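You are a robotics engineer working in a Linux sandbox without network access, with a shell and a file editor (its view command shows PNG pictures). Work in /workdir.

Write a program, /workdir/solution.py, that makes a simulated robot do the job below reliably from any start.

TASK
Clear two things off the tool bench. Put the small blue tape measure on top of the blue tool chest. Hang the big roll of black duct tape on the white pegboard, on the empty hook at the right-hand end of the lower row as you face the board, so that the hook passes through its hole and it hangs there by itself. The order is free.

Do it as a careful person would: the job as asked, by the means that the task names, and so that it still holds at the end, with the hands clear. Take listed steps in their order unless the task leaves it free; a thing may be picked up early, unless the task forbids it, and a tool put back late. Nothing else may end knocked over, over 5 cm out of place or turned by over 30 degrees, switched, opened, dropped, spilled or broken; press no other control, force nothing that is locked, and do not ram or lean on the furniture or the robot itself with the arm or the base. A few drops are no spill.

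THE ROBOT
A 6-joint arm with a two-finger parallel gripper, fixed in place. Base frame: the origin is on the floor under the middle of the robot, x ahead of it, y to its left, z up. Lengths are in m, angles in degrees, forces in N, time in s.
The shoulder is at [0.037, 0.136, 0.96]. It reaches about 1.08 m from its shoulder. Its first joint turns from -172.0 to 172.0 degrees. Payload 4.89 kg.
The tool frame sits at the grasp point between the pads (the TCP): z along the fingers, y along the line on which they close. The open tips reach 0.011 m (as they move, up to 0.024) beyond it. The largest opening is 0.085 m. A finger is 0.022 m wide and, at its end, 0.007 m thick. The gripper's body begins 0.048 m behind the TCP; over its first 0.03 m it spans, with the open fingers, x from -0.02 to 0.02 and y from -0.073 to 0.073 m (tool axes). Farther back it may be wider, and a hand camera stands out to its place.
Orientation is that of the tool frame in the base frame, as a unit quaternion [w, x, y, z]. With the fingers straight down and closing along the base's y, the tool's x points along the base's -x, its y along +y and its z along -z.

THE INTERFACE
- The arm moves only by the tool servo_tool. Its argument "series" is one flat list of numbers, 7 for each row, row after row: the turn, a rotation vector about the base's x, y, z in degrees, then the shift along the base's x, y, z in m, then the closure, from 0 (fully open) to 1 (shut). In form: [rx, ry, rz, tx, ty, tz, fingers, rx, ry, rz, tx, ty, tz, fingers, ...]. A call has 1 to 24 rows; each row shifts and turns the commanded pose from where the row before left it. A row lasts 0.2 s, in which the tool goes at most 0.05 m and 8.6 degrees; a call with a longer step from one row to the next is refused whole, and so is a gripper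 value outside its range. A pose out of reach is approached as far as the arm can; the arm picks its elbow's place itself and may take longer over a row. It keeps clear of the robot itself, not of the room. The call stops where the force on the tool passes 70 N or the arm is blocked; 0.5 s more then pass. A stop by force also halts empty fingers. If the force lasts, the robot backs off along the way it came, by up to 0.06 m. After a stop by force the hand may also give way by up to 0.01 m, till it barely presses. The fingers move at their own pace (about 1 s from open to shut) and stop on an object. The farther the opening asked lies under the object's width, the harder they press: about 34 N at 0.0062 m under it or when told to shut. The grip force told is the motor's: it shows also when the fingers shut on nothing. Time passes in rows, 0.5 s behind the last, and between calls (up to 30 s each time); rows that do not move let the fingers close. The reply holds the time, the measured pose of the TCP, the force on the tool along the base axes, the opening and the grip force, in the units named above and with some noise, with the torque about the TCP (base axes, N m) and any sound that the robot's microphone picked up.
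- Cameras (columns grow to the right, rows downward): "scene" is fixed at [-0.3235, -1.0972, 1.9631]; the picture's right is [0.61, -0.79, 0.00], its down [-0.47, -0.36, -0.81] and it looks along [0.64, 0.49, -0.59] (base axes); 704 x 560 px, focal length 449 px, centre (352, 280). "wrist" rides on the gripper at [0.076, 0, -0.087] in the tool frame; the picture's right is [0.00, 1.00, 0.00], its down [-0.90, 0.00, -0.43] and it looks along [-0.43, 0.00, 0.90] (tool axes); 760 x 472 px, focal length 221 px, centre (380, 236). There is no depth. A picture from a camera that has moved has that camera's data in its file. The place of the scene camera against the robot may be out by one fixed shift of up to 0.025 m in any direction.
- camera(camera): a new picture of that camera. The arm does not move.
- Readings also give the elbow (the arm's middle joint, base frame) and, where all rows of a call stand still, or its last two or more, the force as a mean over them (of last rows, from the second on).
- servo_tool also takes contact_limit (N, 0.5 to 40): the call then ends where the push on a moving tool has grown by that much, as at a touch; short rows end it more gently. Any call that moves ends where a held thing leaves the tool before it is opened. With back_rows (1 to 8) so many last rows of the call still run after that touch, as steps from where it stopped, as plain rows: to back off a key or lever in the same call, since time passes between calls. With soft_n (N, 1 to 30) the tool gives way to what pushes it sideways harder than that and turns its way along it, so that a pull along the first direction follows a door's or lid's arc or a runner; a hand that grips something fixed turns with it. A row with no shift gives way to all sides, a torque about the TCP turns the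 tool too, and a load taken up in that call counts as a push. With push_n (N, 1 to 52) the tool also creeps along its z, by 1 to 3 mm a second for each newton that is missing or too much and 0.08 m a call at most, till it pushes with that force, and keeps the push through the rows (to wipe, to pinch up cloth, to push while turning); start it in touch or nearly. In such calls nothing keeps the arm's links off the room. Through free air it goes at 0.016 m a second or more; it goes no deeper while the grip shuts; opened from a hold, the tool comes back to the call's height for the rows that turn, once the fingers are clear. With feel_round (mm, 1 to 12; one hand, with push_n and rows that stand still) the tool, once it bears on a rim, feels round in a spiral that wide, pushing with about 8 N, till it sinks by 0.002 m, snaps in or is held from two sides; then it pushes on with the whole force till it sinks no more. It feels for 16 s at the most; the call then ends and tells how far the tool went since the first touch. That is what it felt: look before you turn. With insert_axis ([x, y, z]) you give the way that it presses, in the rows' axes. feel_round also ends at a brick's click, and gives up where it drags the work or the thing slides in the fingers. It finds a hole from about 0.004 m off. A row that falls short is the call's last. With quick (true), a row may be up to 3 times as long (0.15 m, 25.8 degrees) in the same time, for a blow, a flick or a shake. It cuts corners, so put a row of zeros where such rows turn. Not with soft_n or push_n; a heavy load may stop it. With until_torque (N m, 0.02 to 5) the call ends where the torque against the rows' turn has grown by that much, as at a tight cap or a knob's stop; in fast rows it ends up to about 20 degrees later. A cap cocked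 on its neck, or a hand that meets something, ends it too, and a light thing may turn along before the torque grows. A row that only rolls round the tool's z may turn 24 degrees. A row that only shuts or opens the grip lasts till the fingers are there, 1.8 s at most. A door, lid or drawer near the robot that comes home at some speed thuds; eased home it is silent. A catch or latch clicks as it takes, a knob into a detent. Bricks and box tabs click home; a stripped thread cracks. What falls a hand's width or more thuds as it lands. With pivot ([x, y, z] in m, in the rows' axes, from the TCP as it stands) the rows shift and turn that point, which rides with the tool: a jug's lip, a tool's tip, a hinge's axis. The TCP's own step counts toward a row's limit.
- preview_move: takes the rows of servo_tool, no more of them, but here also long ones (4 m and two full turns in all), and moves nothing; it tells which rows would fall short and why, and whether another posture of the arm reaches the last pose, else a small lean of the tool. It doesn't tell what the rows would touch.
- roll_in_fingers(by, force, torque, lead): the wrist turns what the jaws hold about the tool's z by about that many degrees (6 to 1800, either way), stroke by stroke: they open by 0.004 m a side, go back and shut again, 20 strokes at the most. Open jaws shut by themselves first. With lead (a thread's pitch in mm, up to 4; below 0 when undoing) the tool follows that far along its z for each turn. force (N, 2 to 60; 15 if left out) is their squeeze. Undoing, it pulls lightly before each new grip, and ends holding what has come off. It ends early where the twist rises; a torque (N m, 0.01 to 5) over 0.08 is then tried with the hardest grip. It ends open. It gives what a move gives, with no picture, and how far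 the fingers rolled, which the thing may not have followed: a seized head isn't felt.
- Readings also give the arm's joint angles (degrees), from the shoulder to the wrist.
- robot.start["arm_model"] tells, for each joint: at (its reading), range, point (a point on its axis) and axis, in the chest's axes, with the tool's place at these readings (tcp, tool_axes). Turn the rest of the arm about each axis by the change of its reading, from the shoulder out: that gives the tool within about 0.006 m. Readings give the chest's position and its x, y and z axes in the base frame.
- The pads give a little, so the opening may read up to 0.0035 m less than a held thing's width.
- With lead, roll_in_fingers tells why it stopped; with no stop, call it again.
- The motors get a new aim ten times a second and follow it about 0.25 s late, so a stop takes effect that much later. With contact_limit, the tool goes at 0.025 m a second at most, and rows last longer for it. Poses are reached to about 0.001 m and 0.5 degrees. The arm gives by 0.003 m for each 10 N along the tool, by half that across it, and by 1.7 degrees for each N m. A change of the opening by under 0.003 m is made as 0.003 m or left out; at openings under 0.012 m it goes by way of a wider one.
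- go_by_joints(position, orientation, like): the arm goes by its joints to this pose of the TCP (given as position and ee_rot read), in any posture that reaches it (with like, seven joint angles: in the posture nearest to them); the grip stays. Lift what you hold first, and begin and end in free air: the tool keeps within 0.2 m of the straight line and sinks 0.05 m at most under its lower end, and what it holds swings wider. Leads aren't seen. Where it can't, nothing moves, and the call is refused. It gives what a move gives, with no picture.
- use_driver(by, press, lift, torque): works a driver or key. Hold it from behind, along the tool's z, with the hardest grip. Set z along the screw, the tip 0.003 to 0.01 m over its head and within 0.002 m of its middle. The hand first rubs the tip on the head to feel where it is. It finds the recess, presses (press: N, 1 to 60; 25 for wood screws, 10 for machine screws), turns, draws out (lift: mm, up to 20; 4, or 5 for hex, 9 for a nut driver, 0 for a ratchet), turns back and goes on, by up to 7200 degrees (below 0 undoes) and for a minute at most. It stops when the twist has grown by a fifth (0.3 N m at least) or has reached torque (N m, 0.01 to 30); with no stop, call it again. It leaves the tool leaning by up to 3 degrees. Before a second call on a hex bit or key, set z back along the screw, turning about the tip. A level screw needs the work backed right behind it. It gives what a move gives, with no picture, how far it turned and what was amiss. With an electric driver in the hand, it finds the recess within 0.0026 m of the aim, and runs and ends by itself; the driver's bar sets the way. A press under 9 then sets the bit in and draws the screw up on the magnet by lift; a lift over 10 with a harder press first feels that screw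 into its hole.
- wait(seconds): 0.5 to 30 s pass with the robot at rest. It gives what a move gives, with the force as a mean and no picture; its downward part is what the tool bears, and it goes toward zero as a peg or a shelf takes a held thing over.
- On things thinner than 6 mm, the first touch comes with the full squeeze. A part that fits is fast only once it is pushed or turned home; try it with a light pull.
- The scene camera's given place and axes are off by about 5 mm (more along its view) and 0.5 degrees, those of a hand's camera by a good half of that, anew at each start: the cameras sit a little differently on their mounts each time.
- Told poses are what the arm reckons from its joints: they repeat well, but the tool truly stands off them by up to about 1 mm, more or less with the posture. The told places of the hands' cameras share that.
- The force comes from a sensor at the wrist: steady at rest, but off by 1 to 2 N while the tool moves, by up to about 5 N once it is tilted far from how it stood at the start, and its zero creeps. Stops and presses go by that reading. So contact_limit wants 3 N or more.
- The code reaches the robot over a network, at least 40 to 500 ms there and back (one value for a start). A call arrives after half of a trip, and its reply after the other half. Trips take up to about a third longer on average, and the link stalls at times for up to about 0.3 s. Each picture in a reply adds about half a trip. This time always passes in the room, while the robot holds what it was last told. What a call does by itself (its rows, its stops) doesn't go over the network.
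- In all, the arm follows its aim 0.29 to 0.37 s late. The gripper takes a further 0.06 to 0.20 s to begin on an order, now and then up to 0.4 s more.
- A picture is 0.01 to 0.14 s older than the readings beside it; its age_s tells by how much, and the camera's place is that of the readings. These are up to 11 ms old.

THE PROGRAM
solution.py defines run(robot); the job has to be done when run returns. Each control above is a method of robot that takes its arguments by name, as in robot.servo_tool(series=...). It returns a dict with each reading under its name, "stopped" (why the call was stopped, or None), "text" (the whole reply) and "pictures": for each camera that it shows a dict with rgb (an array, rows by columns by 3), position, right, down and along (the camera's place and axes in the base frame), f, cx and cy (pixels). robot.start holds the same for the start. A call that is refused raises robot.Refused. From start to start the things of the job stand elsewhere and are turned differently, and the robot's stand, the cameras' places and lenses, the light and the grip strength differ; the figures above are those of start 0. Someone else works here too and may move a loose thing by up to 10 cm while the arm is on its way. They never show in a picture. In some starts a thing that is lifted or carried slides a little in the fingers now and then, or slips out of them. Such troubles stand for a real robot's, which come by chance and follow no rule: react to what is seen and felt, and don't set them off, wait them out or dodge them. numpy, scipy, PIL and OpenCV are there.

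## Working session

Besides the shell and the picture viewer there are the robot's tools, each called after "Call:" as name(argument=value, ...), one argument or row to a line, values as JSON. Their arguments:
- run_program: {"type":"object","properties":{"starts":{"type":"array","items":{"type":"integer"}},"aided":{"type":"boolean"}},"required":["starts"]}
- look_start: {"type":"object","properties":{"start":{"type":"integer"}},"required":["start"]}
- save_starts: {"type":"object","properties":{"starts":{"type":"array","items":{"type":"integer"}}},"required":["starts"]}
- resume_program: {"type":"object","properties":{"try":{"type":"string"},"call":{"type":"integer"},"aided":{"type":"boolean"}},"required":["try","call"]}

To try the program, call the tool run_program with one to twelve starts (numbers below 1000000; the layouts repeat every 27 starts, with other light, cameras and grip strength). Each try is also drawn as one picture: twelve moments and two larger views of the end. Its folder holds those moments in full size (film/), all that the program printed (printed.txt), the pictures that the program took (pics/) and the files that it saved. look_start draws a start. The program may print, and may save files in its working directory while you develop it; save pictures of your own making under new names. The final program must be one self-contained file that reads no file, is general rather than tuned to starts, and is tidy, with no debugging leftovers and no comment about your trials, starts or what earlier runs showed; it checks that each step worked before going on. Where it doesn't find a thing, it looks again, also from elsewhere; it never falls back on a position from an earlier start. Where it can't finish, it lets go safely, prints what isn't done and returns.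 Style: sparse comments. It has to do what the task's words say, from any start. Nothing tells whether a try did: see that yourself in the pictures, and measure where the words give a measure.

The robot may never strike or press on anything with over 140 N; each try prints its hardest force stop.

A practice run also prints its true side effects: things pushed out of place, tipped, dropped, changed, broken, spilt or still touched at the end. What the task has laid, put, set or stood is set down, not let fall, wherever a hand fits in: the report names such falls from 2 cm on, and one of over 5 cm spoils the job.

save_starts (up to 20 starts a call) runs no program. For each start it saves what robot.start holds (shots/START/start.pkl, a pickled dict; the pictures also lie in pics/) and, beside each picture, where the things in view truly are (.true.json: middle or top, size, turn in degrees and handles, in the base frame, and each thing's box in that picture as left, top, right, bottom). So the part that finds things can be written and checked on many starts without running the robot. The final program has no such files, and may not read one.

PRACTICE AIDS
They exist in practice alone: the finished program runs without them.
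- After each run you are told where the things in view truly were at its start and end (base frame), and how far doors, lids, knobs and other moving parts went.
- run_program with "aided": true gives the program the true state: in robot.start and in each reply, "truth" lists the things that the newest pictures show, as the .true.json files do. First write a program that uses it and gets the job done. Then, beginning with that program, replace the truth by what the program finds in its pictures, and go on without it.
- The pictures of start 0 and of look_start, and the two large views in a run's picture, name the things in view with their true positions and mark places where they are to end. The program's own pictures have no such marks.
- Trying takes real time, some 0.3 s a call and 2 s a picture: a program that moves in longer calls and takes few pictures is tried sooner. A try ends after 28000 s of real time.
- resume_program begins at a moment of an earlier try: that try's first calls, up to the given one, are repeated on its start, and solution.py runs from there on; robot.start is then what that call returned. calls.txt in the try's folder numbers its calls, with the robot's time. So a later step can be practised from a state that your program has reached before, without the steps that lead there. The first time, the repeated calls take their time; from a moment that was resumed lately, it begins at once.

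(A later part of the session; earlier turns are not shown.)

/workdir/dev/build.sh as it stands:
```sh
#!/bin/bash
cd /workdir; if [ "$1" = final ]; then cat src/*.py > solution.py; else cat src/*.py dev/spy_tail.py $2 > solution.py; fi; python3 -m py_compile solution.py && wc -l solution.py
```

```bash
cd /workdir && dev/build.sh final && awk 'length>120{print FILENAME": "FNR": "length}' solution.py; grep -nE "truth|pickle|open\(.*['\"]|Spy|trace" solution.py; python3 -m pyflakes solution.py 2>&1 | head; diff dev/final_v1.py solution.py; cp solution.py dev/final_v2.py
```

```text
962 solution.py
python3.13: No module named pyflakes
14a15,16
> # The bench's front edge lies at most this far before the middle of the chest.
> BENCH_FRONT = 0.5
304,305c306,307
<     def __init__(self, view, tint):
<         self.view = view
---
>     def __init__(self, view, room, tint):
>         self.view, self.room = view, room
321a324
>         support = (area * found).sum(-1) * (self.room.local(centres)[..., 0] > -BENCH_FRONT)
323c326
<         return (area * found).sum(-1), most, ((blue * (found > 0.5)).sum(-1) + sliver) / (blue.sum(-1) + sliver)
---
>         return support, most, ((blue * (found > 0.5)).sum(-1) + sliver) / (blue.sum(-1) + sliver)
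568c571
<     def grasp(self, width, load):
---
>     def shut(self):
571,573d573
<         if abs(self.gap - width) > 0.006:
<             raise Setback(f"the fingers closed to {self.gap:.3f} m instead of {width:.3f} m")
<         self.load = load
577a578
>     """The hand's pose, the width to expect, and how much less deep the pads would still hold."""
580a582
>     spare: float = 0.0
636a639,641
>     def finder(self, view):
>         return MeasureFinder(view, self.room, self.tint)
> 
639c644
<         return MeasureFinder(view, self.tint).search(grid, middle[2])
---
>         return self.finder(view).search(grid, middle[2])
642c647
<         quality, *seen = MeasureFinder(view, self.tint).near(pose[0], floor)
---
>         quality, *seen = self.finder(view).near(pose[0], floor)
648,650c653,655
<         across, narrow, rise = ((sideways, MEASURE_WIDTH, 0) if abs(sideways[2]) < 0.5
<                                 else (topward, MEASURE_HEIGHT, 0.004))
<         ways = (across, narrow, 0), (np.cross(UP, across), MEASURE_LENGTH, 1.1)
---
>         across, narrow, rise, spare = ((sideways, MEASURE_WIDTH, 0, 0.016) if abs(sideways[2]) < 0.5
>                                        else (topward, MEASURE_HEIGHT, 0.004, 0))
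>         ways = (across, narrow, 0, spare), (np.cross(UP, across), MEASURE_LENGTH, 1.1, 0)
652c657
<         for (closing, width, way_cost), sign, (lean, lean_cost) in product(ways, (1, -1), leans):
---
>         for (closing, width, way_cost, spare), sign, (lean, lean_cost) in product(ways, (1, -1), leans):
654c659
<             yield Grip((middle + rise * UP, rotation), width, way_cost + lean_cost)
---
>             yield Grip((middle + rise * UP, rotation), width, way_cost + lean_cost, spare)
658c663
<         blue = view.sample(MeasureFinder(view, self.tint).blue * view.clear, grid) > 0.5
---
>         blue = view.sample(self.finder(view).blue * view.clear, grid) > 0.5
754a760,772
>     def close_on(self, grip):
>         """Shuts the fingers; less deep if a corner stops them above the pads."""
>         arm = self.arm
>         arm.shut()
>         too_deep = min(grip.spare, 1.5 * (arm.gap - grip.width))
>         if too_deep > 0.003:
>             arm.open(min(MAX_GAP, arm.gap + 0.02))
>             arm.move(*backed_off(grip.pose, too_deep), speed=0.05)
>             arm.shut()
>         if abs(arm.gap - grip.width) > 0.006:
>             self.failed_grips.append(grip.pose)
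>             raise Setback(f"the fingers closed to {arm.gap:.3f} m instead of {grip.width:.3f} m")
> 
756d773
<         """Takes the thing and lifts it over the clear middle of the bench."""
784,787c801,803
<         gripped = (pose[0] - arm.position) @ arm.rotation, arm.rotation.T @ pose[1]
<         arm.grasp(grip.width, placed(thing.spheres, gripped))
<         self.taken_from = grip.pose
<         arm.move(arm.position + 0.09 * UP, speed=0.1)
---
>         self.close_on(grip)
>         self.taken_from = arm.pose
>         arm.load = placed(thing.spheres, ((pose[0] - arm.position) @ arm.rotation, arm.rotation.T @ pose[1]))
789c805,816
<             arm.travel((room.home[0], arm.rotation))
---
>             self.lift_off_bench()
>         else:
>             arm.move(arm.position + 0.09 * UP, speed=0.1)
> 
>     def lift_off_bench(self):
>         """Keeps the load low until it is over the clear middle of the bench, and raises it there."""
>         arm, middle = self.arm, self.room.home[0]
>         arm.move(arm.position + 0.025 * UP, speed=0.05)
>         low = level(middle, arm.position[2] + 0.055), arm.rotation
>         if len(arm.route(low) or []) == 1:
>             arm.move(*low, speed=0.15)
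>         arm.travel((middle, arm.rotation))
```

Call:
run_program(
  starts=[405,406,407,408,409,410,411,412,413],
  aided=false,
)

```text
start 405: the program ran to its end; ended at 161 s after 79 calls; force stops 0; side effects: none; picture: runs/027_start405/film.png
truly, at the start (base frame, m): tape measure middle [0.501, -0.129, 0.853], turned 1.0 degrees; tool chest top top [0.301, -0.81, 1.17], turned -135.0 degrees; duct tape middle [0.318, -0.247, 0.844], turned 45.0 degrees; bottom right pegboard hook top [0.603, -0.7, 1.603], turned -135.0 degrees
truly, at the end (base frame, m): tape measure middle [0.399, -0.633, 1.203], turned 44.0 degrees; tool chest top top [0.301, -0.81, 1.17], turned -135.0 degrees; duct tape middle [0.611, -0.707, 1.567], turned -176.0 degrees; bottom right pegboard hook top [0.603, -0.7, 1.603], turned -135.0 degrees
truly, parts that move: battery charger amps knob turns from 0 (shut) to 270 (open) degrees: 0 at the start, 0 to 0 on the way, 0 at the end; battery charger volts knob turns from 0 (shut) to 270 (open) degrees: 0 at the start, 0 to 0 on the way, 0 at the end; third right seal cabinet drawer slides from 0 (shut) to 125 (open) mm: 0 at the start, 0 to 0 on the way, 0 at the end; second right seal cabinet drawer slides from 0 (shut) to 125 (open) mm: 0 at the start, 0 to 0 on the way, 0 at the end; bottom right seal cabinet drawer slides from 0 (shut) to 125 (open) mm: 0 at the start, 0 to 0 on the way, 0 at the end; top right seal cabinet drawer slides from 0 (shut) to 125 (open) mm: 0 at the start, 0 to 0 on the way, 0 at the end; battery charger power button slides from 0 (shut) to 2 (open) mm: -0 at the start, -0 to -0 on the way, -0 at the end; top tool chest drawer slides from 0 (shut) to 215 (open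) mm: 0 at the start, 0 to 0 on the way, 0 at the end
Done.

start 406: the program ran to its end; ended at 142 s after 76 calls; force stops 0; side effects: none; picture: runs/027_start406/film.png
truly, at the start (base frame, m): tape measure middle [0.712, -0.113, 0.853], turned 60.0 degrees; tool chest top top [0.371, -0.739, 1.17], turned -135.0 degrees; duct tape middle [0.389, -0.177, 0.844], turned 45.0 degrees; bottom right pegboard hook top [0.674, -0.629, 1.603], turned -135.0 degrees
truly, at the end (base frame, m): tape measure middle [0.466, -0.554, 1.203], turned 21.0 degrees; tool chest top top [0.371, -0.739, 1.17], turned -135.0 degrees; duct tape middle [0.681, -0.636, 1.568], turned 150.0 degrees; bottom right pegboard hook top [0.674, -0.629, 1.603], turned -135.0 degrees
truly, parts that move: battery charger amps knob turns from 0 (shut) to 270 (open) degrees: 0 at the start, 0 to 0 on the way, 0 at the end; battery charger volts knob turns from 0 (shut) to 270 (open) degrees: 0 at the start, 0 to 0 on the way, 0 at the end; third right seal cabinet drawer slides from 0 (shut) to 125 (open) mm: 0 at the start, 0 to 0 on the way, 0 at the end; second right seal cabinet drawer slides from 0 (shut) to 125 (open) mm: 0 at the start, 0 to 0 on the way, 0 at the end; bottom right seal cabinet drawer slides from 0 (shut) to 125 (open) mm: 0 at the start, 0 to 0 on the way, 0 at the end; top right seal cabinet drawer slides from 0 (shut) to 125 (open) mm: 0 at the start, 0 to 0 on the way, 0 at the end; third third seal cabinet drawer slides from 0 (shut) to 125 (open) mm: 0 at the start, 0 to 0 on the way, 0 at the end; second third seal cabinet drawer slides from 0 (shut) to 125 (open) mm: 0 at the start, 0 to 0 on the way, 0 at the end
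Done.

start 407: the program ran to its end; ended at 165 s after 89 calls; force stops 0; side effects: none; picture: runs/027_start407/film.png
truly, at the start (base frame, m): tape measure middle [0.33, -0.115, 0.853], turned 36.0 degrees; tool chest top top [0.265, -0.845, 1.17], turned -135.0 degrees; duct tape middle [0.283, -0.283, 0.844], turned 45.0 degrees; bottom right pegboard hook top [0.568, -0.735, 1.603], turned -135.0 degrees
truly, at the end (base frame, m): tape measure middle [0.361, -0.662, 1.203], turned 38.0 degrees; tool chest top top [0.265, -0.845, 1.17], turned -135.0 degrees; duct tape middle [0.575, -0.743, 1.567], turned 80.0 degrees; bottom right pegboard hook top [0.568, -0.735, 1.603], turned -135.0 degrees
truly, parts that move: battery charger amps knob turns from 0 (shut) to 270 (open) degrees: 0 at the start, 0 to 0 on the way, 0 at the end; battery charger volts knob turns from 0 (shut) to 270 (open) degrees: 0 at the start, 0 to 0 on the way, 0 at the end; top tool chest drawer slides from 0 (shut) to 215 (open) mm: 0 at the start, 0 to 0 on the way, 0 at the end; second tool chest drawer slides from 0 (shut) to 215 (open) mm: 0 at the start, 0 to 0 on the way, 0 at the end; third tool chest drawer slides from 0 (shut) to 215 (open) mm: 0 at the start, 0 to 0 on the way, 0 at the end; bottom tool chest drawer slides from 0 (shut) to 215 (open) mm: 0 at the start, 0 to 0 on the way, 0 at the end
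hang_roll: the fingers closed to 0.000 m instead of 0.021 m
Done.

start 408: the program ran to its end; ended at 190 s after 94 calls; force stops 0; side effects: none; picture: runs/027_start408/film.png
truly, at the start (base frame, m): tape measure middle [0.499, -0.216, 0.853], turned 67.0 degrees; tool chest top top [0.265, -0.845, 1.17], turned -135.0 degrees; duct tape middle [0.283, -0.283, 0.844], turned 45.0 degrees; bottom right pegboard hook top [0.568, -0.735, 1.603], turned -135.0 degrees
truly, at the end (base frame, m): tape measure middle [0.363, -0.653, 1.186], turned 10.0 degrees; tool chest top top [0.265, -0.845, 1.17], turned -135.0 degrees; duct tape middle [0.577, -0.746, 1.566], turned 60.0 degrees; bottom right pegboard hook top [0.568, -0.735, 1.603], turned -135.0 degrees
truly, parts that move: battery charger amps knob turns from 0 (shut) to 270 (open) degrees: 0 at the start, 0 to 0 on the way, 0 at the end; battery charger volts knob turns from 0 (shut) to 270 (open) degrees: 0 at the start, 0 to 0 on the way, 0 at the end; third right seal cabinet drawer slides from 0 (shut) to 125 (open) mm: 0 at the start, 0 to 0 on the way, 0 at the end; second right seal cabinet drawer slides from 0 (shut) to 125 (open) mm: 0 at the start, 0 to 0 on the way, 0 at the end; bottom right seal cabinet drawer slides from 0 (shut) to 125 (open) mm: 0 at the start, 0 to 0 on the way, 0 at the end; top right seal cabinet drawer slides from 0 (shut) to 125 (open) mm: 0 at the start, 0 to 0 on the way, 0 at the end; bottom third seal cabinet drawer slides from 0 (shut) to 125 (open) mm: 0 at the start, 0 to 0 on the way, 0 at the end; third third seal cabinet drawer slides from 0 (shut) to 125 (open) mm: 0 at the start, 0 to 0 on the way, 0 at the end
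place_measure: it slipped out of the fingers
Done.

start 409: the program ran to its end; ended at 142 s after 83 calls; force stops 0; side effects: none; picture: runs/027_start409/film.png
truly, at the start (base frame, m): tape measure middle [0.417, 0.437, 0.853], turned 28.0 degrees; tool chest top top [0.785, -0.36, 1.17], turned -90.0 degrees; duct tape middle [0.4, 0.05, 0.844], turned 90.0 degrees; bottom right pegboard hook top [0.921, -0.068, 1.603], turned -90.0 degrees; battery charger amps knob middle [0.731, 0.108, 0.898], turned to 0.0 degrees (shut 0.0, open 270.0); battery charger volts knob middle [0.731, 0.193, 0.898], turned to 0.0 degrees (shut 0.0, open 270.0); battery charger middle [0.821, 0.15, 0.905], turned -90.0 degrees
truly, at the end (base frame, m): tape measure middle [0.752, -0.203, 1.203], turned 86.0 degrees; tool chest top top [0.785, -0.36, 1.17], turned -90.0 degrees; duct tape middle [0.931, -0.069, 1.567], turned -96.0 degrees; bottom right pegboard hook top [0.921, -0.068, 1.603], turned -90.0 degrees
truly, parts that move: battery charger amps knob turns from 0 (shut) to 270 (open) degrees: 0 at the start, 0 to 0 on the way, 0 at the end; battery charger volts knob turns from 0 (shut) to 270 (open) degrees: 0 at the start, 0 to 0 on the way, 0 at the end; battery charger power button slides from 0 (shut) to 2 (open) mm: -0 at the start, -0 to -0 on the way, -0 at the end; third right seal cabinet drawer slides from 0 (shut) to 125 (open) mm: 0 at the start, 0 to 0 on the way, 0 at the end; second right seal cabinet drawer slides from 0 (shut) to 125 (open) mm: 0 at the start, 0 to 0 on the way, 0 at the end; third third seal cabinet drawer slides from 0 (shut) to 125 (open) mm: 0 at the start, 0 to 0 on the way, 0 at the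 end; bottom right seal cabinet drawer slides from 0 (shut) to 125 (open) mm: 0 at the start, 0 to 0 on the way, 0 at the end; second third seal cabinet drawer slides from 0 (shut) to 125 (open) mm: 0 at the start, 0 to 0 on the way, 0 at the end
Done.

start 410: the program ran to its end; ended at 132 s after 76 calls; force stops 0; side effects: none; picture: runs/027_start410/film.png
truly, at the start (base frame, m): tape measure middle [0.487, -0.284, 0.853], turned 37.0 degrees; tool chest top top [0.301, -0.81, 1.17], turned -135.0 degrees; duct tape middle [0.318, -0.247, 0.844], turned 45.0 degrees; bottom right pegboard hook top [0.603, -0.7, 1.603], turned -135.0 degrees
truly, at the end (base frame, m): tape measure middle [0.4, -0.619, 1.203], turned 39.0 degrees; tool chest top top [0.301, -0.81, 1.17], turned -135.0 degrees; duct tape middle [0.612, -0.71, 1.567], turned -144.0 degrees; bottom right pegboard hook top [0.603, -0.7, 1.603], turned -135.0 degrees
truly, parts that move: battery charger amps knob turns from 0 (shut) to 270 (open) degrees: 0 at the start, 0 to 0 on the way, 0 at the end; battery charger volts knob turns from 0 (shut) to 270 (open) degrees: 0 at the start, 0 to 0 on the way, 0 at the end; third right seal cabinet drawer slides from 0 (shut) to 125 (open) mm: 0 at the start, 0 to 0 on the way, 0 at the end; second right seal cabinet drawer slides from 0 (shut) to 125 (open) mm: 0 at the start, 0 to 0 on the way, 0 at the end; bottom right seal cabinet drawer slides from 0 (shut) to 125 (open) mm: 0 at the start, 0 to 0 on the way, 0 at the end; top right seal cabinet drawer slides from 0 (shut) to 125 (open) mm: 0 at the start, 0 to 0 on the way, 0 at the end; battery charger power button slides from 0 (shut) to 2 (open)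 mm: -0 at the start, -0 to -0 on the way, -0 at the end; top tool chest drawer slides from 0 (shut) to 215 (open) mm: 0 at the start, 0 to 0 on the way, 0 at the end
Done.

start 411: the program ran to its end; ended at 230 s after 110 calls; force stops 0; side effects: none; picture: runs/027_start411/film.png
truly, at the start (base frame, m): tape measure middle [0.614, -0.246, 0.853], turned -134.0 degrees; tool chest top top [0.265, -0.845, 1.17], turned -135.0 degrees; duct tape middle [0.283, -0.283, 0.844], turned 45.0 degrees; bottom right pegboard hook top [0.568, -0.735, 1.603], turned -135.0 degrees
truly, at the end (base frame, m): tape measure middle [0.362, -0.653, 1.203], turned -172.0 degrees; tool chest top top [0.265, -0.845, 1.17], turned -135.0 degrees; duct tape middle [0.576, -0.745, 1.567], turned 60.0 degrees; bottom right pegboard hook top [0.568, -0.735, 1.603], turned -135.0 degrees
truly, parts that move: battery charger amps knob turns from 0 (shut) to 270 (open) degrees: 0 at the start, 0 to 0 on the way, 0 at the end; battery charger volts knob turns from 0 (shut) to 270 (open) degrees: 0 at the start, 0 to 0 on the way, 0 at the end; third right seal cabinet drawer slides from 0 (shut) to 125 (open) mm: 0 at the start, 0 to 0 on the way, 0 at the end; second right seal cabinet drawer slides from 0 (shut) to 125 (open) mm: 0 at the start, 0 to 0 on the way, 0 at the end; bottom right seal cabinet drawer slides from 0 (shut) to 125 (open) mm: 0 at the start, 0 to 0 on the way, 0 at the end; top right seal cabinet drawer slides from 0 (shut) to 125 (open) mm: 0 at the start, 0 to 0 on the way, 0 at the end; third third seal cabinet drawer slides from 0 (shut) to 125 (open) mm: 0 at the start, 0 to 0 on the way, 0 at the end; second third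 seal cabinet drawer slides from 0 (shut) to 125 (open) mm: 0 at the start, 0 to 0 on the way, 0 at the end
place_measure: it slipped out of the fingers
place_measure: it slipped out of the fingers
Done.

start 412: the program ran to its end; ended at 160 s after 76 calls; force stops 0; side effects: none; picture: runs/027_start412/film.png
truly, at the start (base frame, m): tape measure middle [0.57, 0.218, 0.853], turned -157.0 degrees; tool chest top top [0.785, -0.41, 1.17], turned -90.0 degrees; duct tape middle [0.4, 0.0, 0.844], turned 90.0 degrees; bottom right pegboard hook top [0.921, -0.118, 1.603], turned -90.0 degrees; battery charger amps knob middle [0.731, 0.058, 0.898], turned to 0.0 degrees (shut 0.0, open 270.0); battery charger volts knob middle [0.731, 0.143, 0.898], turned to 0.0 degrees (shut 0.0, open 270.0)
truly, at the end (base frame, m): tape measure middle [0.752, -0.244, 1.203], turned -94.0 degrees; tool chest top top [0.785, -0.41, 1.17], turned -90.0 degrees; duct tape middle [0.932, -0.118, 1.567], turned 157.0 degrees; bottom right pegboard hook top [0.921, -0.118, 1.603], turned -90.0 degrees
truly, parts that move: battery charger amps knob turns from 0 (shut) to 270 (open) degrees: 0 at the start, 0 to 0 on the way, 0 at the end; battery charger volts knob turns from 0 (shut) to 270 (open) degrees: 0 at the start, 0 to 0 on the way, 0 at the end; third right seal cabinet drawer slides from 0 (shut) to 125 (open) mm: 0 at the start, 0 to 0 on the way, 0 at the end; second right seal cabinet drawer slides from 0 (shut) to 125 (open) mm: 0 at the start, 0 to 0 on the way, 0 at the end; bottom right seal cabinet drawer slides from 0 (shut) to 125 (open) mm: 0 at the start, 0 to 0 on the way, 0 at the end; top right seal cabinet drawer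 slides from 0 (shut) to 125 (open) mm: 0 at the start, 0 to 0 on the way, 0 at the end; third third seal cabinet drawer slides from 0 (shut) to 125 (open) mm: 0 at the start, 0 to 0 on the way, 0 at the end; second third seal cabinet drawer slides from 0 (shut) to 125 (open) mm: 0 at the start, 0 to 0 on the way, 0 at the end
Done.

start 413: the program ran to its end; ended at 131 s after 76 calls; force stops 0; side effects: none; picture: runs/027_start413/film.png
truly, at the start (base frame, m): tape measure middle [0.546, -0.134, 0.853], turned 162.0 degrees; tool chest top top [0.301, -0.81, 1.17], turned -135.0 degrees; duct tape middle [0.318, -0.247, 0.844], turned 45.0 degrees; bottom right pegboard hook top [0.603, -0.7, 1.603], turned -135.0 degrees
truly, at the end (base frame, m): tape measure middle [0.406, -0.624, 1.203], turned -141.0 degrees; tool chest top top [0.301, -0.81, 1.17], turned -135.0 degrees; duct tape middle [0.611, -0.707, 1.567], turned 179.0 degrees; bottom right pegboard hook top [0.603, -0.7, 1.603], turned -135.0 degrees
truly, parts that move: battery charger amps knob turns from 0 (shut) to 270 (open) degrees: 0 at the start, 0 to 0 on the way, 0 at the end; battery charger volts knob turns from 0 (shut) to 270 (open) degrees: 0 at the start, 0 to 0 on the way, 0 at the end; third right seal cabinet drawer slides from 0 (shut) to 125 (open) mm: 0 at the start, 0 to 0 on the way, 0 at the end; second right seal cabinet drawer slides from 0 (shut) to 125 (open) mm: 0 at the start, 0 to 0 on the way, 0 at the end; bottom right seal cabinet drawer slides from 0 (shut) to 125 (open) mm: 0 at the start, 0 to 0 on the way, 0 at the end; top right seal cabinet drawer slides from 0 (shut) to 125 (open) mm: 0 at the start, 0 to 0 on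 the way, 0 at the end; third third seal cabinet drawer slides from 0 (shut) to 125 (open) mm: 0 at the start, 0 to 0 on the way, 0 at the end; second third seal cabinet drawer slides from 0 (shut) to 125 (open) mm: 0 at the start, 0 to 0 on the way, 0 at the end
Done.
```

Call:
run_program(
  starts=[414,415,416,417,418,419,420,421,422],
  aided=false,
)

```text
start 414: the program ran to its end; ended at 142 s after 76 calls; force stops 0; side effects: none; picture: runs/028_start414/film.png
truly, at the start (base frame, m): tape measure middle [0.594, -0.108, 0.853], turned 56.0 degrees; tool chest top top [0.301, -0.81, 1.17], turned -135.0 degrees; duct tape middle [0.318, -0.247, 0.844], turned 45.0 degrees; bottom right pegboard hook top [0.603, -0.7, 1.603], turned -135.0 degrees
truly, at the end (base frame, m): tape measure middle [0.391, -0.628, 1.203], turned 40.0 degrees; tool chest top top [0.301, -0.81, 1.17], turned -135.0 degrees; duct tape middle [0.612, -0.709, 1.567], turned 108.0 degrees; bottom right pegboard hook top [0.603, -0.7, 1.603], turned -135.0 degrees
truly, parts that move: battery charger amps knob turns from 0 (shut) to 270 (open) degrees: 0 at the start, 0 to 0 on the way, 0 at the end; battery charger volts knob turns from 0 (shut) to 270 (open) degrees: 0 at the start, 0 to 0 on the way, 0 at the end; third right seal cabinet drawer slides from 0 (shut) to 125 (open) mm: 0 at the start, 0 to 0 on the way, 0 at the end; second right seal cabinet drawer slides from 0 (shut) to 125 (open) mm: 0 at the start, 0 to 0 on the way, 0 at the end; bottom right seal cabinet drawer slides from 0 (shut) to 125 (open) mm: 0 at the start, 0 to 0 on the way, 0 at the end; top right seal cabinet drawer slides from 0 (shut) to 125 (open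) mm: 0 at the start, 0 to 0 on the way, 0 at the end; third third seal cabinet drawer slides from 0 (shut) to 125 (open) mm: 0 at the start, 0 to 0 on the way, 0 at the end; second third seal cabinet drawer slides from 0 (shut) to 125 (open) mm: 0 at the start, 0 to 0 on the way, 0 at the end
Done.

start 415: the program ran to its end; ended at 356 s after 200 calls; force stops 0; side effects: none; picture: runs/028_start415/film.png
truly, at the start (base frame, m): tape measure middle [0.367, -0.105, 0.853], turned 69.0 degrees; tool chest top top [0.301, -0.81, 1.17], turned -135.0 degrees; duct tape middle [0.318, -0.247, 0.844], turned 45.0 degrees; bottom right pegboard hook top [0.603, -0.7, 1.603], turned -135.0 degrees
truly, at the end (base frame, m): tape measure middle [0.404, -0.623, 1.203], turned 5.0 degrees; tool chest top top [0.301, -0.81, 1.17], turned -135.0 degrees; duct tape middle [0.61, -0.706, 1.567], turned 56.0 degrees; bottom right pegboard hook top [0.603, -0.7, 1.603], turned -135.0 degrees
truly, parts that move: battery charger amps knob turns from 0 (shut) to 270 (open) degrees: 0 at the start, 0 to 0 on the way, 0 at the end; battery charger volts knob turns from 0 (shut) to 270 (open) degrees: 0 at the start, 0 to 0 on the way, 0 at the end; third right seal cabinet drawer slides from 0 (shut) to 125 (open) mm: 0 at the start, 0 to 0 on the way, 0 at the end; second right seal cabinet drawer slides from 0 (shut) to 125 (open) mm: 0 at the start, 0 to 0 on the way, 0 at the end; bottom right seal cabinet drawer slides from 0 (shut) to 125 (open) mm: 0 at the start, 0 to 0 on the way, 0 at the end; battery charger power button slides from 0 (shut) to 2 (open) mm: -0 at the start, -0 to -0 on the way, -0 at the end; top tool chest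 drawer slides from 0 (shut) to 215 (open) mm: 0 at the start, 0 to 0 on the way, 0 at the end; second tool chest drawer slides from 0 (shut) to 215 (open) mm: 0 at the start, 0 to 0 on the way, 0 at the end
hang_roll: it slipped out of the fingers
hang_roll: it slipped out of the fingers
hang_roll: it slipped out of the fingers
hang_roll: it slipped out of the fingers
hang_roll: it slipped out of the fingers
hang_roll: it slipped out of the fingers
hang_roll: it slipped out of the fingers
Done.

start 416: the program ran to its end; ended at 132 s after 76 calls; force stops 0; side effects: none; picture: runs/028_start416/film.png
truly, at the start (base frame, m): tape measure middle [0.639, -0.165, 0.853], turned 103.0 degrees; tool chest top top [0.336, -0.774, 1.17], turned -135.0 degrees; duct tape middle [0.354, -0.212, 0.844], turned 45.0 degrees; bottom right pegboard hook top [0.638, -0.664, 1.603], turned -135.0 degrees
truly, at the end (base frame, m): tape measure middle [0.425, -0.583, 1.203], turned 24.0 degrees; tool chest top top [0.336, -0.774, 1.17], turned -135.0 degrees; duct tape middle [0.644, -0.671, 1.567], turned 74.0 degrees; bottom right pegboard hook top [0.638, -0.664, 1.603], turned -135.0 degrees
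truly, parts that move: battery charger amps knob turns from 0 (shut) to 270 (open) degrees: 0 at the start, 0 to 0 on the way, 0 at the end; battery charger volts knob turns from 0 (shut) to 270 (open) degrees: 0 at the start, 0 to 0 on the way, 0 at the end; third right seal cabinet drawer slides from 0 (shut) to 125 (open) mm: 0 at the start, 0 to 0 on the way, 0 at the end; second right seal cabinet drawer slides from 0 (shut) to 125 (open) mm: 0 at the start, 0 to 0 on the way, 0 at the end; bottom right seal cabinet drawer slides from 0 (shut) to 125 (open) mm: 0 at the start, 0 to 0 on the way, 0 at the end; top right seal cabinet drawer slides from 0 (shut) to 125 (open) mm: 0 at the start, 0 to 0 on the way, 0 at the end; third third seal cabinet drawer slides from 0 (shut) to 125 (open) mm: 0 at the start, 0 to 0 on the way, 0 at the end; second third seal cabinet drawer slides from 0 (shut) to 125 (open) mm: 0 at the start, 0 to 0 on the way, 0 at the end
Done.

start 417: the program ran to its end; ended at 239 s after 123 calls; force stops 0; side effects: none; picture: runs/028_start417/film.png
truly, at the start (base frame, m): tape measure middle [0.563, 0.032, 0.853], turned 17.0 degrees; tool chest top top [0.785, -0.36, 1.17], turned -90.0 degrees; duct tape middle [0.4, 0.05, 0.844], turned 90.0 degrees; bottom right pegboard hook top [0.921, -0.068, 1.603], turned -90.0 degrees; battery charger amps knob middle [0.731, 0.108, 0.898], turned to 0.0 degrees (shut 0.0, open 270.0); battery charger volts knob middle [0.731, 0.193, 0.898], turned to 0.0 degrees (shut 0.0, open 270.0)
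truly, at the end (base frame, m): tape measure middle [0.725, -0.161, 1.203], turned 81.0 degrees; tool chest top top [0.785, -0.36, 1.17], turned -90.0 degrees; duct tape middle [0.931, -0.069, 1.567], turned 105.0 degrees; bottom right pegboard hook top [0.921, -0.068, 1.603], turned -90.0 degrees
truly, parts that move: battery charger amps knob turns from 0 (shut) to 270 (open) degrees: 0 at the start, 0 to 0 on the way, 0 at the end; battery charger volts knob turns from 0 (shut) to 270 (open) degrees: 0 at the start, 0 to 0 on the way, 0 at the end; third tool chest drawer slides from 0 (shut) to 215 (open) mm: 0 at the start, 0 to 0 on the way, 0 at the end; bottom tool chest drawer slides from 0 (shut) to 215 (open) mm: 0 at the start, 0 to 0 on the way, 0 at the end; second tool chest drawer slides from 0 (shut) to 215 (open) mm: 0 at the start, 0 to 0 on the way, 0 at the end; battery charger power button slides from 0 (shut) to 2 (open) mm: -0 at the start, -0 to -0 on the way, -0 at the end; third right seal cabinet drawer slides from 0 (shut) to 125 (open) mm: 0 at the start, 0 to 0 on the way, 0 at the end; second right seal cabinet drawer slides from 0 (shut) to 125 (open) mm: 0 at the start, 0 to 0 on the way, 0 at the end
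hang_roll: it has moved
hang_roll: it slipped out of the fingers
place_measure: it slipped out of the fingers
Done.

start 418: the program ran to its end; ended at 157 s after 80 calls; force stops 0; side effects: none; picture: runs/028_start418/film.png
truly, at the start (base frame, m): tape measure middle [0.498, 0.041, 0.853], turned -156.0 degrees; tool chest top top [0.301, -0.81, 1.17], turned -135.0 degrees; duct tape middle [0.318, -0.247, 0.844], turned 45.0 degrees; bottom right pegboard hook top [0.603, -0.7, 1.603], turned -135.0 degrees
truly, at the end (base frame, m): tape measure middle [0.401, -0.632, 1.203], turned -131.0 degrees; tool chest top top [0.301, -0.81, 1.17], turned -135.0 degrees; duct tape middle [0.61, -0.706, 1.567], turned -138.0 degrees; bottom right pegboard hook top [0.603, -0.7, 1.603], turned -135.0 degrees
truly, parts that move: battery charger amps knob turns from 0 (shut) to 270 (open) degrees: 0 at the start, 0 to 0 on the way, 0 at the end; battery charger volts knob turns from 0 (shut) to 270 (open) degrees: 0 at the start, 0 to 0 on the way, 0 at the end; battery charger power button slides from 0 (shut) to 2 (open) mm: -0 at the start, -0 to -0 on the way, -0 at the end; top tool chest drawer slides from 0 (shut) to 215 (open) mm: 0 at the start, 0 to 0 on the way, 0 at the end; second tool chest drawer slides from 0 (shut) to 215 (open) mm: 0 at the start, 0 to 0 on the way, 0 at the end; third tool chest drawer slides from 0 (shut) to 215 (open) mm: 0 at the start, 0 to 0 on the way, 0 at the end; bottom tool chest drawer slides from 0 (shut) to 215 (open) mm: 0 at the start, 0 to 0 on the way, 0 at the end
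Done.

start 419: the program ran to its end; ended at 138 s after 83 calls; force stops 0; side effects: none; picture: runs/028_start419/film.png
truly, at the start (base frame, m): tape measure middle [0.373, -0.134, 0.853], turned -156.0 degrees; tool chest top top [0.301, -0.81, 1.17], turned -135.0 degrees; duct tape middle [0.318, -0.247, 0.844], turned 45.0 degrees; bottom right pegboard hook top [0.603, -0.7, 1.603], turned -135.0 degrees
truly, at the end (base frame, m): tape measure middle [0.401, -0.628, 1.203], turned -134.0 degrees; tool chest top top [0.301, -0.81, 1.17], turned -135.0 degrees; duct tape middle [0.609, -0.706, 1.568], turned -140.0 degrees; bottom right pegboard hook top [0.603, -0.7, 1.603], turned -135.0 degrees
truly, parts that move: battery charger amps knob turns from 0 (shut) to 270 (open) degrees: 0 at the start, 0 to 0 on the way, 0 at the end; battery charger volts knob turns from 0 (shut) to 270 (open) degrees: 0 at the start, 0 to 0 on the way, 0 at the end; battery charger power button slides from 0 (shut) to 2 (open) mm: -0 at the start, -0 to -0 on the way, -0 at the end; top tool chest drawer slides from 0 (shut) to 215 (open) mm: 0 at the start, 0 to 0 on the way, 0 at the end; second tool chest drawer slides from 0 (shut) to 215 (open) mm: 0 at the start, 0 to 0 on the way, 0 at the end; third tool chest drawer slides from 0 (shut) to 215 (open) mm: 0 at the start, 0 to 0 on the way, 0 at the end; bottom tool chest drawer slides from 0 (shut) to 215 (open) mm: 0 at the start, 0 to 0 on the way, 0 at the end
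Done.

start 420: the program ran to its end; ended at 185 s after 100 calls; force stops 0; side effects: none; picture: runs/028_start420/film.png
truly, at the start (base frame, m): tape measure middle [0.44, -0.092, 0.853], turned 33.0 degrees; tool chest top top [0.301, -0.81, 1.17], turned -135.0 degrees; duct tape middle [0.318, -0.247, 0.844], turned 45.0 degrees; bottom right pegboard hook top [0.603, -0.7, 1.603], turned -135.0 degrees
truly, at the end (base frame, m): tape measure middle [0.4, -0.625, 1.203], turned 36.0 degrees; tool chest top top [0.301, -0.81, 1.17], turned -135.0 degrees; duct tape middle [0.61, -0.708, 1.567], turned 71.0 degrees; bottom right pegboard hook top [0.603, -0.7, 1.603], turned -135.0 degrees
truly, parts that move: battery charger amps knob turns from 0 (shut) to 270 (open) degrees: 0 at the start, 0 to 0 on the way, 0 at the end; battery charger volts knob turns from 0 (shut) to 270 (open) degrees: 0 at the start, 0 to 0 on the way, 0 at the end; top tool chest drawer slides from 0 (shut) to 215 (open) mm: 0 at the start, 0 to 0 on the way, 0 at the end; second tool chest drawer slides from 0 (shut) to 215 (open) mm: 0 at the start, 0 to 0 on the way, 0 at the end; third tool chest drawer slides from 0 (shut) to 215 (open) mm: 0 at the start, 0 to 0 on the way, 0 at the end; bottom tool chest drawer slides from 0 (shut) to 215 (open) mm: 0 at the start, 0 to 0 on the way, 0 at the end
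hang_roll: it slipped out of the fingers
Done.

start 421: the program ran to its end; ended at 171 s after 94 calls; force stops 0; side effects: none; picture: runs/028_start421/film.png
truly, at the start (base frame, m): tape measure middle [0.541, -0.276, 0.853], turned -122.0 degrees; tool chest top top [0.301, -0.81, 1.17], turned -135.0 degrees; duct tape middle [0.318, -0.247, 0.844], turned 45.0 degrees; bottom right pegboard hook top [0.603, -0.7, 1.603], turned -135.0 degrees
truly, at the end (base frame, m): tape measure middle [0.407, -0.628, 1.203], turned 179.0 degrees; tool chest top top [0.301, -0.81, 1.17], turned -135.0 degrees; duct tape middle [0.611, -0.706, 1.567], turned -150.0 degrees; bottom right pegboard hook top [0.603, -0.7, 1.603], turned -135.0 degrees
truly, parts that move: battery charger amps knob turns from 0 (shut) to 270 (open) degrees: 0 at the start, 0 to 0 on the way, 0 at the end; battery charger volts knob turns from 0 (shut) to 270 (open) degrees: 0 at the start, 0 to 0 on the way, 0 at the end; battery charger power button slides from 0 (shut) to 2 (open) mm: -0 at the start, -0 to -0 on the way, -0 at the end; third right seal cabinet drawer slides from 0 (shut) to 125 (open) mm: 0 at the start, 0 to 0 on the way, 0 at the end; second right seal cabinet drawer slides from 0 (shut) to 125 (open) mm: 0 at the start, 0 to 0 on the way, 0 at the end; bottom right seal cabinet drawer slides from 0 (shut) to 125 (open) mm: 0 at the start, 0 to 0 on the way, 0 at the end; top right seal cabinet drawer slides from 0 (shut) to 125 (open) mm: 0 at the start, 0 to 0 on the way, 0 at the end; top tool chest drawer slides from 0 (shut) to 215 (open) mm: 0 at the start, 0 to 0 on the way, 0 at the end
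hang_roll: it slipped out of the fingers
Done.

start 422: the program ran to its end; ended at 134 s after 76 calls; force stops 0; side effects: none; picture: runs/028_start422/film.png
truly, at the start (base frame, m): tape measure middle [0.04, 0.552, 0.853], turned 45.0 degrees; tool chest top top [0.81, 0.301, 1.17], turned -45.0 degrees; duct tape middle [0.247, 0.318, 0.844], turned 135.0 degrees; bottom right pegboard hook top [0.7, 0.603, 1.603], turned -45.0 degrees; top tool chest drawer middle [0.757, 0.248, 1.1], slid to 0.0 (shut 0.0, open 0.215); second tool chest drawer middle [0.757, 0.248, 1.031], slid to 0.0 (shut 0.0, open 0.215); rubber gloves middle [0.531, 0.103, 0.828], turned -45.0 degrees; third tool chest drawer middle [0.757, 0.248, 0.961], slid to 0.0 (shut 0.0, open 0.215)
truly, at the end (base frame, m): tape measure middle [0.627, 0.409, 1.203], turned -74.0 degrees; tool chest top top [0.81, 0.301, 1.17], turned -45.0 degrees; duct tape middle [0.707, 0.611, 1.567], turned -91.0 degrees; bottom right pegboard hook top [0.7, 0.603, 1.603], turned -45.0 degrees
truly, parts that move: top tool chest drawer slides from 0 (shut) to 215 (open) mm: 0 at the start, 0 to 0 on the way, 0 at the end; second tool chest drawer slides from 0 (shut) to 215 (open) mm: 0 at the start, 0 to 0 on the way, 0 at the end; third tool chest drawer slides from 0 (shut) to 215 (open) mm: 0 at the start, 0 to 0 on the way, 0 at the end; battery charger amps knob turns from 0 (shut) to 270 (open) degrees: 0 at the start, 0 to 0 on the way, 0 at the end; battery charger volts knob turns from 0 (shut) to 270 (open) degrees: 0 at the start, 0 to 0 on the way, 0 at the end; third right seal cabinet drawer slides from 0 (shut) to 125 (open) mm: 0 at the start, 0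 to 0 on the way, 0 at the end; second right seal cabinet drawer slides from 0 (shut) to 125 (open) mm: 0 at the start, 0 to 0 on the way, 0 at the end; bottom right seal cabinet drawer slides from 0 (shut) to 125 (open) mm: 0 at the start, 0 to 0 on the way, 0 at the end
Done.
```

Call:
run_program(
  starts=[423,424,425,426,427,428,429,430,431],
  aided=false,
)

```text
start 423: the program ran to its end; ended at 343 s after 168 calls; force stops 0; side effects: none; picture: runs/029_start423/film.png
truly, at the start (base frame, m): tape measure middle [0.688, -0.023, 0.853], turned -96.0 degrees; tool chest top top [0.336, -0.774, 1.17], turned -135.0 degrees; duct tape middle [0.354, -0.212, 0.844], turned 45.0 degrees; bottom right pegboard hook top [0.638, -0.664, 1.603], turned -135.0 degrees
truly, at the end (base frame, m): tape measure middle [0.42, -0.654, 1.203], turned -99.0 degrees; tool chest top top [0.336, -0.774, 1.17], turned -135.0 degrees; duct tape middle [0.646, -0.673, 1.567], turned 59.0 degrees; bottom right pegboard hook top [0.638, -0.664, 1.603], turned -135.0 degrees
truly, parts that move: battery charger amps knob turns from 0 (shut) to 270 (open) degrees: 0 at the start, 0 to 0 on the way, 0 at the end; battery charger volts knob turns from 0 (shut) to 270 (open) degrees: 0 at the start, 0 to 0 on the way, 0 at the end; battery charger power button slides from 0 (shut) to 2 (open) mm: -0 at the start, -0 to -0 on the way, -0 at the end; third right seal cabinet drawer slides from 0 (shut) to 125 (open) mm: 0 at the start, 0 to 0 on the way, 0 at the end; second right seal cabinet drawer slides from 0 (shut) to 125 (open) mm: 0 at the start, 0 to 0 on the way, 0 at the end; bottom right seal cabinet drawer slides from 0 (shut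) to 125 (open) mm: 0 at the start, 0 to 0 on the way, 0 at the end; third third seal cabinet drawer slides from 0 (shut) to 125 (open) mm: 0 at the start, 0 to 0 on the way, 0 at the end; top right seal cabinet drawer slides from 0 (shut) to 125 (open) mm: 0 at the start, 0 to 0 on the way, 0 at the end
hang_roll: it slipped out of the fingers
hang_roll: it slipped out of the fingers
place_measure: it slipped out of the fingers
place_measure: it slipped out of the fingers
place_measure: it slipped out of the fingers
place_measure: the tape measure was not found
Done.

start 424: the program ran to its end; ended at 273 s after 152 calls; force stops 0; side effects: none; picture: runs/029_start424/film.png
truly, at the start (base frame, m): tape measure middle [0.626, -0.26, 0.853], turned 56.0 degrees; tool chest top top [0.336, -0.774, 1.17], turned -135.0 degrees; duct tape middle [0.354, -0.212, 0.844], turned 45.0 degrees; bottom right pegboard hook top [0.638, -0.664, 1.603], turned -135.0 degrees
truly, at the end (base frame, m): tape measure middle [0.433, -0.588, 1.203], turned 15.0 degrees; tool chest top top [0.336, -0.774, 1.17], turned -135.0 degrees; duct tape middle [0.646, -0.671, 1.567], turned -147.0 degrees; bottom right pegboard hook top [0.638, -0.664, 1.603], turned -135.0 degrees
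truly, parts that move: battery charger amps knob turns from 0 (shut) to 270 (open) degrees: 0 at the start, 0 to 0 on the way, 0 at the end; battery charger volts knob turns from 0 (shut) to 270 (open) degrees: 0 at the start, 0 to 0 on the way, 0 at the end; third right seal cabinet drawer slides from 0 (shut) to 125 (open) mm: 0 at the start, 0 to 0 on the way, 0 at the end; second right seal cabinet drawer slides from 0 (shut) to 125 (open) mm: 0 at the start, 0 to 0 on the way, 0 at the end; bottom right seal cabinet drawer slides from 0 (shut) to 125 (open) mm: 0 at the start, 0 to 0 on the way, 0 at the end; top right seal cabinet drawer slides from 0 (shut) to 125 (open) mm: 0 at the start, 0 to 0 on the way, 0 at the end; third third seal cabinet drawer slides from 0 (shut) to 125 (open) mm: 0 at the start, 0 to 0 on the way, 0 at the end; second third seal cabinet drawer slides from 0 (shut) to 125 (open) mm: 0 at the start, 0 to 0 on the way, 0 at the end
hang_roll: it slipped out of the fingers
place_measure: it slipped out of the fingers
place_measure: it slipped out of the fingers
place_measure: it slipped out of the fingers
Done.

start 425: the program ran to its end; ended at 140 s after 76 calls; force stops 0; side effects: none; picture: runs/029_start425/film.png
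truly, at the start (base frame, m): tape measure middle [0.497, -0.318, 0.853], turned 135.0 degrees; tool chest top top [0.301, -0.81, 1.17], turned -135.0 degrees; duct tape middle [0.318, -0.247, 0.844], turned 45.0 degrees; bottom right pegboard hook top [0.603, -0.7, 1.603], turned -135.0 degrees
truly, at the end (base frame, m): tape measure middle [0.389, -0.688, 1.203], turned 119.0 degrees; tool chest top top [0.301, -0.81, 1.17], turned -135.0 degrees; duct tape middle [0.61, -0.707, 1.568], turned 154.0 degrees; bottom right pegboard hook top [0.603, -0.7, 1.603], turned -135.0 degrees
truly, parts that move: battery charger amps knob turns from 0 (shut) to 270 (open) degrees: 0 at the start, 0 to 0 on the way, 0 at the end; battery charger volts knob turns from 0 (shut) to 270 (open) degrees: 0 at the start, 0 to 0 on the way, 0 at the end; third right seal cabinet drawer slides from 0 (shut) to 125 (open) mm: 0 at the start, 0 to 0 on the way, 0 at the end; second right seal cabinet drawer slides from 0 (shut) to 125 (open) mm: 0 at the start, 0 to 0 on the way, 0 at the end; bottom right seal cabinet drawer slides from 0 (shut) to 125 (open) mm: 0 at the start, 0 to 0 on the way, 0 at the end; battery charger power button slides from 0 (shut) to 2 (open) mm: -0 at the start, -0 to -0 on the way, -0 at the end; top tool chest drawer slides from 0 (shut) to 215 (open) mm: 0 at the start, 0 to 0 on the way, 0 at the end; second tool chest drawer slides from 0 (shut) to 215 (open) mm: 0 at the start, 0 to 0 on the way, 0 at the end
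Done.

start 426: the program ran to its end; ended at 168 s after 94 calls; force stops 0; side effects: none; picture: runs/029_start426/film.png
truly, at the start (base frame, m): tape measure middle [0.511, -0.296, 0.853], turned 102.0 degrees; tool chest top top [0.301, -0.81, 1.17], turned -135.0 degrees; duct tape middle [0.318, -0.247, 0.844], turned 45.0 degrees; bottom right pegboard hook top [0.603, -0.7, 1.603], turned -135.0 degrees
truly, at the end (base frame, m): tape measure middle [0.404, -0.624, 1.203], turned -146.0 degrees; tool chest top top [0.301, -0.81, 1.17], turned -135.0 degrees; duct tape middle [0.61, -0.708, 1.567], turned -143.0 degrees; bottom right pegboard hook top [0.603, -0.7, 1.603], turned -135.0 degrees
truly, parts that move: battery charger amps knob turns from 0 (shut) to 270 (open) degrees: 0 at the start, 0 to 0 on the way, 0 at the end; battery charger volts knob turns from 0 (shut) to 270 (open) degrees: 0 at the start, 0 to 0 on the way, 0 at the end; third right seal cabinet drawer slides from 0 (shut) to 125 (open) mm: 0 at the start, 0 to 0 on the way, 0 at the end; second right seal cabinet drawer slides from 0 (shut) to 125 (open) mm: 0 at the start, 0 to 0 on the way, 0 at the end; bottom right seal cabinet drawer slides from 0 (shut) to 125 (open) mm: 0 at the start, 0 to 0 on the way, 0 at the end; top right seal cabinet drawer slides from 0 (shut) to 125 (open) mm: 0 at the start, 0 to 0 on the way, 0 at the end; top tool chest drawer slides from 0 (shut) to 215 (open) mm: 0 at the start, 0 to 0 on the way, 0 at the end; second tool chest drawer slides from 0 (shut) to 215 (open) mm: 0 at the start, 0 to 0 on the way, 0 at the end
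place_measure: it slipped out of the fingers
Done.

start 427: the program ran to its end; ended at 359 s after 162 calls; force stops 0; side effects: none; picture: runs/029_start427/film.png
truly, at the start (base frame, m): tape measure middle [0.673, -0.106, 0.853], turned 125.0 degrees; tool chest top top [0.301, -0.81, 1.17], turned -135.0 degrees; duct tape middle [0.318, -0.247, 0.844], turned 45.0 degrees; bottom right pegboard hook top [0.603, -0.7, 1.603], turned -135.0 degrees
truly, at the end (base frame, m): tape measure middle [0.398, -0.625, 1.186], turned 7.0 degrees; tool chest top top [0.301, -0.81, 1.17], turned -135.0 degrees; duct tape middle [0.609, -0.706, 1.567], turned 57.0 degrees; bottom right pegboard hook top [0.603, -0.7, 1.603], turned -135.0 degrees
truly, parts that move: battery charger amps knob turns from 0 (shut) to 270 (open) degrees: 0 at the start, 0 to 0 on the way, 0 at the end; battery charger volts knob turns from 0 (shut) to 270 (open) degrees: 0 at the start, 0 to 0 on the way, 0 at the end; third right seal cabinet drawer slides from 0 (shut) to 125 (open) mm: 0 at the start, 0 to 0 on the way, 0 at the end; second right seal cabinet drawer slides from 0 (shut) to 125 (open) mm: 0 at the start, 0 to 0 on the way, 0 at the end; bottom right seal cabinet drawer slides from 0 (shut) to 125 (open) mm: 0 at the start, 0 to 0 on the way, 0 at the end; third third seal cabinet drawer slides from 0 (shut) to 125 (open) mm: 0 at the start, 0 to 0 on the way, 0 at the end; top right seal cabinet drawer slides from 0 (shut) to 125 (open) mm: 0 at the start, 0 to 0 on the way, 0 at the end; second third seal cabinet drawer slides from 0 (shut) to 125 (open) mm: 0 at the start, 0 to 0 on the way, 0 at the end
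hang_roll: it slipped out of the fingers
place_measure: it slipped out of the fingers
place_measure: it slipped out of the fingers
place_measure: it slipped out of the fingers
place_measure: it slipped out of the fingers
Done.

start 428: the program ran to its end; ended at 164 s after 76 calls; force stops 0; side effects: none; picture: runs/029_start428/film.png
truly, at the start (base frame, m): tape measure middle [0.457, -0.348, 0.853], turned -68.0 degrees; tool chest top top [0.301, -0.81, 1.17], turned -135.0 degrees; duct tape middle [0.318, -0.247, 0.844], turned 45.0 degrees; bottom right pegboard hook top [0.603, -0.7, 1.603], turned -135.0 degrees
truly, at the end (base frame, m): tape measure middle [0.391, -0.688, 1.203], turned -88.0 degrees; tool chest top top [0.301, -0.81, 1.17], turned -135.0 degrees; duct tape middle [0.611, -0.708, 1.567], turned 79.0 degrees; bottom right pegboard hook top [0.603, -0.7, 1.603], turned -135.0 degrees
truly, parts that move: battery charger amps knob turns from 0 (shut) to 270 (open) degrees: 0 at the start, 0 to 0 on the way, 0 at the end; battery charger volts knob turns from 0 (shut) to 270 (open) degrees: 0 at the start, 0 to 0 on the way, 0 at the end; battery charger power button slides from 0 (shut) to 2 (open) mm: -0 at the start, -0 to -0 on the way, -0 at the end; top tool chest drawer slides from 0 (shut) to 215 (open) mm: 0 at the start, 0 to 0 on the way, 0 at the end; second tool chest drawer slides from 0 (shut) to 215 (open) mm: 0 at the start, 0 to 0 on the way, 0 at the end; third tool chest drawer slides from 0 (shut) to 215 (open) mm: 0 at the start, 0 to 0 on the way, 0 at the end; bottom tool chest drawer slides from 0 (shut) to 215 (open) mm: 0 at the start, 0 to 0 on the way, 0 at the end
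Done.

start 429: the program ran to its end; ended at 267 s after 141 calls; force stops 0; side effects: none; picture: runs/029_start429/film.png
truly, at the start (base frame, m): tape measure middle [0.58, -0.103, 0.853], turned -127.0 degrees; tool chest top top [0.336, -0.845, 1.17], turned -135.0 degrees; duct tape middle [0.354, -0.283, 0.844], turned 45.0 degrees; bottom right pegboard hook top [0.638, -0.735, 1.603], turned -135.0 degrees
truly, at the end (base frame, m): tape measure middle [0.438, -0.659, 1.186], turned -115.0 degrees; tool chest top top [0.336, -0.845, 1.17], turned -135.0 degrees; duct tape middle [0.651, -0.746, 1.566], turned -138.0 degrees; bottom right pegboard hook top [0.638, -0.735, 1.603], turned -135.0 degrees
truly, parts that move: battery charger amps knob turns from 0 (shut) to 270 (open) degrees: 0 at the start, 0 to 0 on the way, 0 at the end; battery charger volts knob turns from 0 (shut) to 270 (open) degrees: 0 at the start, 0 to 0 on the way, 0 at the end; battery charger power button slides from 0 (shut) to 2 (open) mm: -0 at the start, -0 to -0 on the way, -0 at the end; tool bench top drawer slides from 0 (shut) to 360 (open) mm: 0 at the start, 0 to 0 on the way, 0 at the end; third right seal cabinet drawer slides from 0 (shut) to 125 (open) mm: 0 at the start, 0 to 0 on the way, 0 at the end; second right seal cabinet drawer slides from 0 (shut) to 125 (open) mm: 0 at the start, 0 to 0 on the way, 0 at the end; bottom right seal cabinet drawer slides from 0 (shut) to 125 (open) mm: 0 at the start, 0 to 0 on the way, 0 at the end; top right seal cabinet drawer slides from 0 (shut) to 125 (open) mm: 0 at the start, 0 to 0 on the way, 0 at the end
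hang_roll: it has moved
place_measure: it slipped out of the fingers
place_measure: it slipped out of the fingers
place_measure: it slipped out of the fingers
Done.

start 430: the program ran to its end; ended at 211 s after 112 calls; force stops 0; side effects: none; picture: runs/029_start430/film.png
truly, at the start (base frame, m): tape measure middle [0.472, -0.013, 0.853], turned 156.0 degrees; tool chest top top [0.265, -0.845, 1.17], turned -135.0 degrees; duct tape middle [0.283, -0.283, 0.844], turned 45.0 degrees; bottom right pegboard hook top [0.568, -0.735, 1.603], turned -135.0 degrees
truly, at the end (base frame, m): tape measure middle [0.37, -0.663, 1.203], turned -142.0 degrees; tool chest top top [0.265, -0.845, 1.17], turned -135.0 degrees; duct tape middle [0.575, -0.742, 1.567], turned -146.0 degrees; bottom right pegboard hook top [0.568, -0.735, 1.603], turned -135.0 degrees
truly, parts that move: battery charger amps knob turns from 0 (shut) to 270 (open) degrees: 0 at the start, 0 to 0 on the way, 0 at the end; battery charger volts knob turns from 0 (shut) to 270 (open) degrees: 0 at the start, 0 to 0 on the way, 0 at the end; top tool chest drawer slides from 0 (shut) to 215 (open) mm: 0 at the start, 0 to 0 on the way, 0 at the end; second tool chest drawer slides from 0 (shut) to 215 (open) mm: 0 at the start, 0 to 0 on the way, 0 at the end; third tool chest drawer slides from 0 (shut) to 215 (open) mm: 0 at the start, 0 to 0 on the way, 0 at the end; bottom tool chest drawer slides from 0 (shut) to 215 (open) mm: 0 at the start, 0 to 0 on the way, 0 at the end
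hang_roll: it slipped out of the fingers
hang_roll: it slipped out of the fingers
Done.

start 431: the program ran to its end; ended at 184 s after 92 calls; force stops 0; side effects: none; picture: runs/029_start431/film.png
truly, at the start (base frame, m): tape measure middle [0.405, -0.08, 0.853], turned -143.0 degrees; tool chest top top [0.301, -0.81, 1.17], turned -135.0 degrees; duct tape middle [0.318, -0.247, 0.844], turned 45.0 degrees; bottom right pegboard hook top [0.603, -0.7, 1.603], turned -135.0 degrees
truly, at the end (base frame, m): tape measure middle [0.399, -0.623, 1.203], turned -139.0 degrees; tool chest top top [0.301, -0.81, 1.17], turned -135.0 degrees; duct tape middle [0.607, -0.704, 1.567], turned 56.0 degrees; bottom right pegboard hook top [0.603, -0.7, 1.603], turned -135.0 degrees
truly, parts that move: battery charger amps knob turns from 0 (shut) to 270 (open) degrees: 0 at the start, 0 to 0 on the way, 0 at the end; battery charger volts knob turns from 0 (shut) to 270 (open) degrees: 0 at the start, 0 to 0 on the way, 0 at the end; battery charger power button slides from 0 (shut) to 2 (open) mm: -0 at the start, -0 to -0 on the way, -0 at the end; top tool chest drawer slides from 0 (shut) to 215 (open) mm: 0 at the start, 0 to 0 on the way, 0 at the end; second tool chest drawer slides from 0 (shut) to 215 (open) mm: 0 at the start, 0 to 0 on the way, 0 at the end; third tool chest drawer slides from 0 (shut) to 215 (open) mm: 0 at the start, 0 to 0 on the way, 0 at the end; bottom tool chest drawer slides from 0 (shut) to 215 (open) mm: 0 at the start, 0 to 0 on the way, 0 at the end
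place_measure: it slipped out of the fingers
Done.
```

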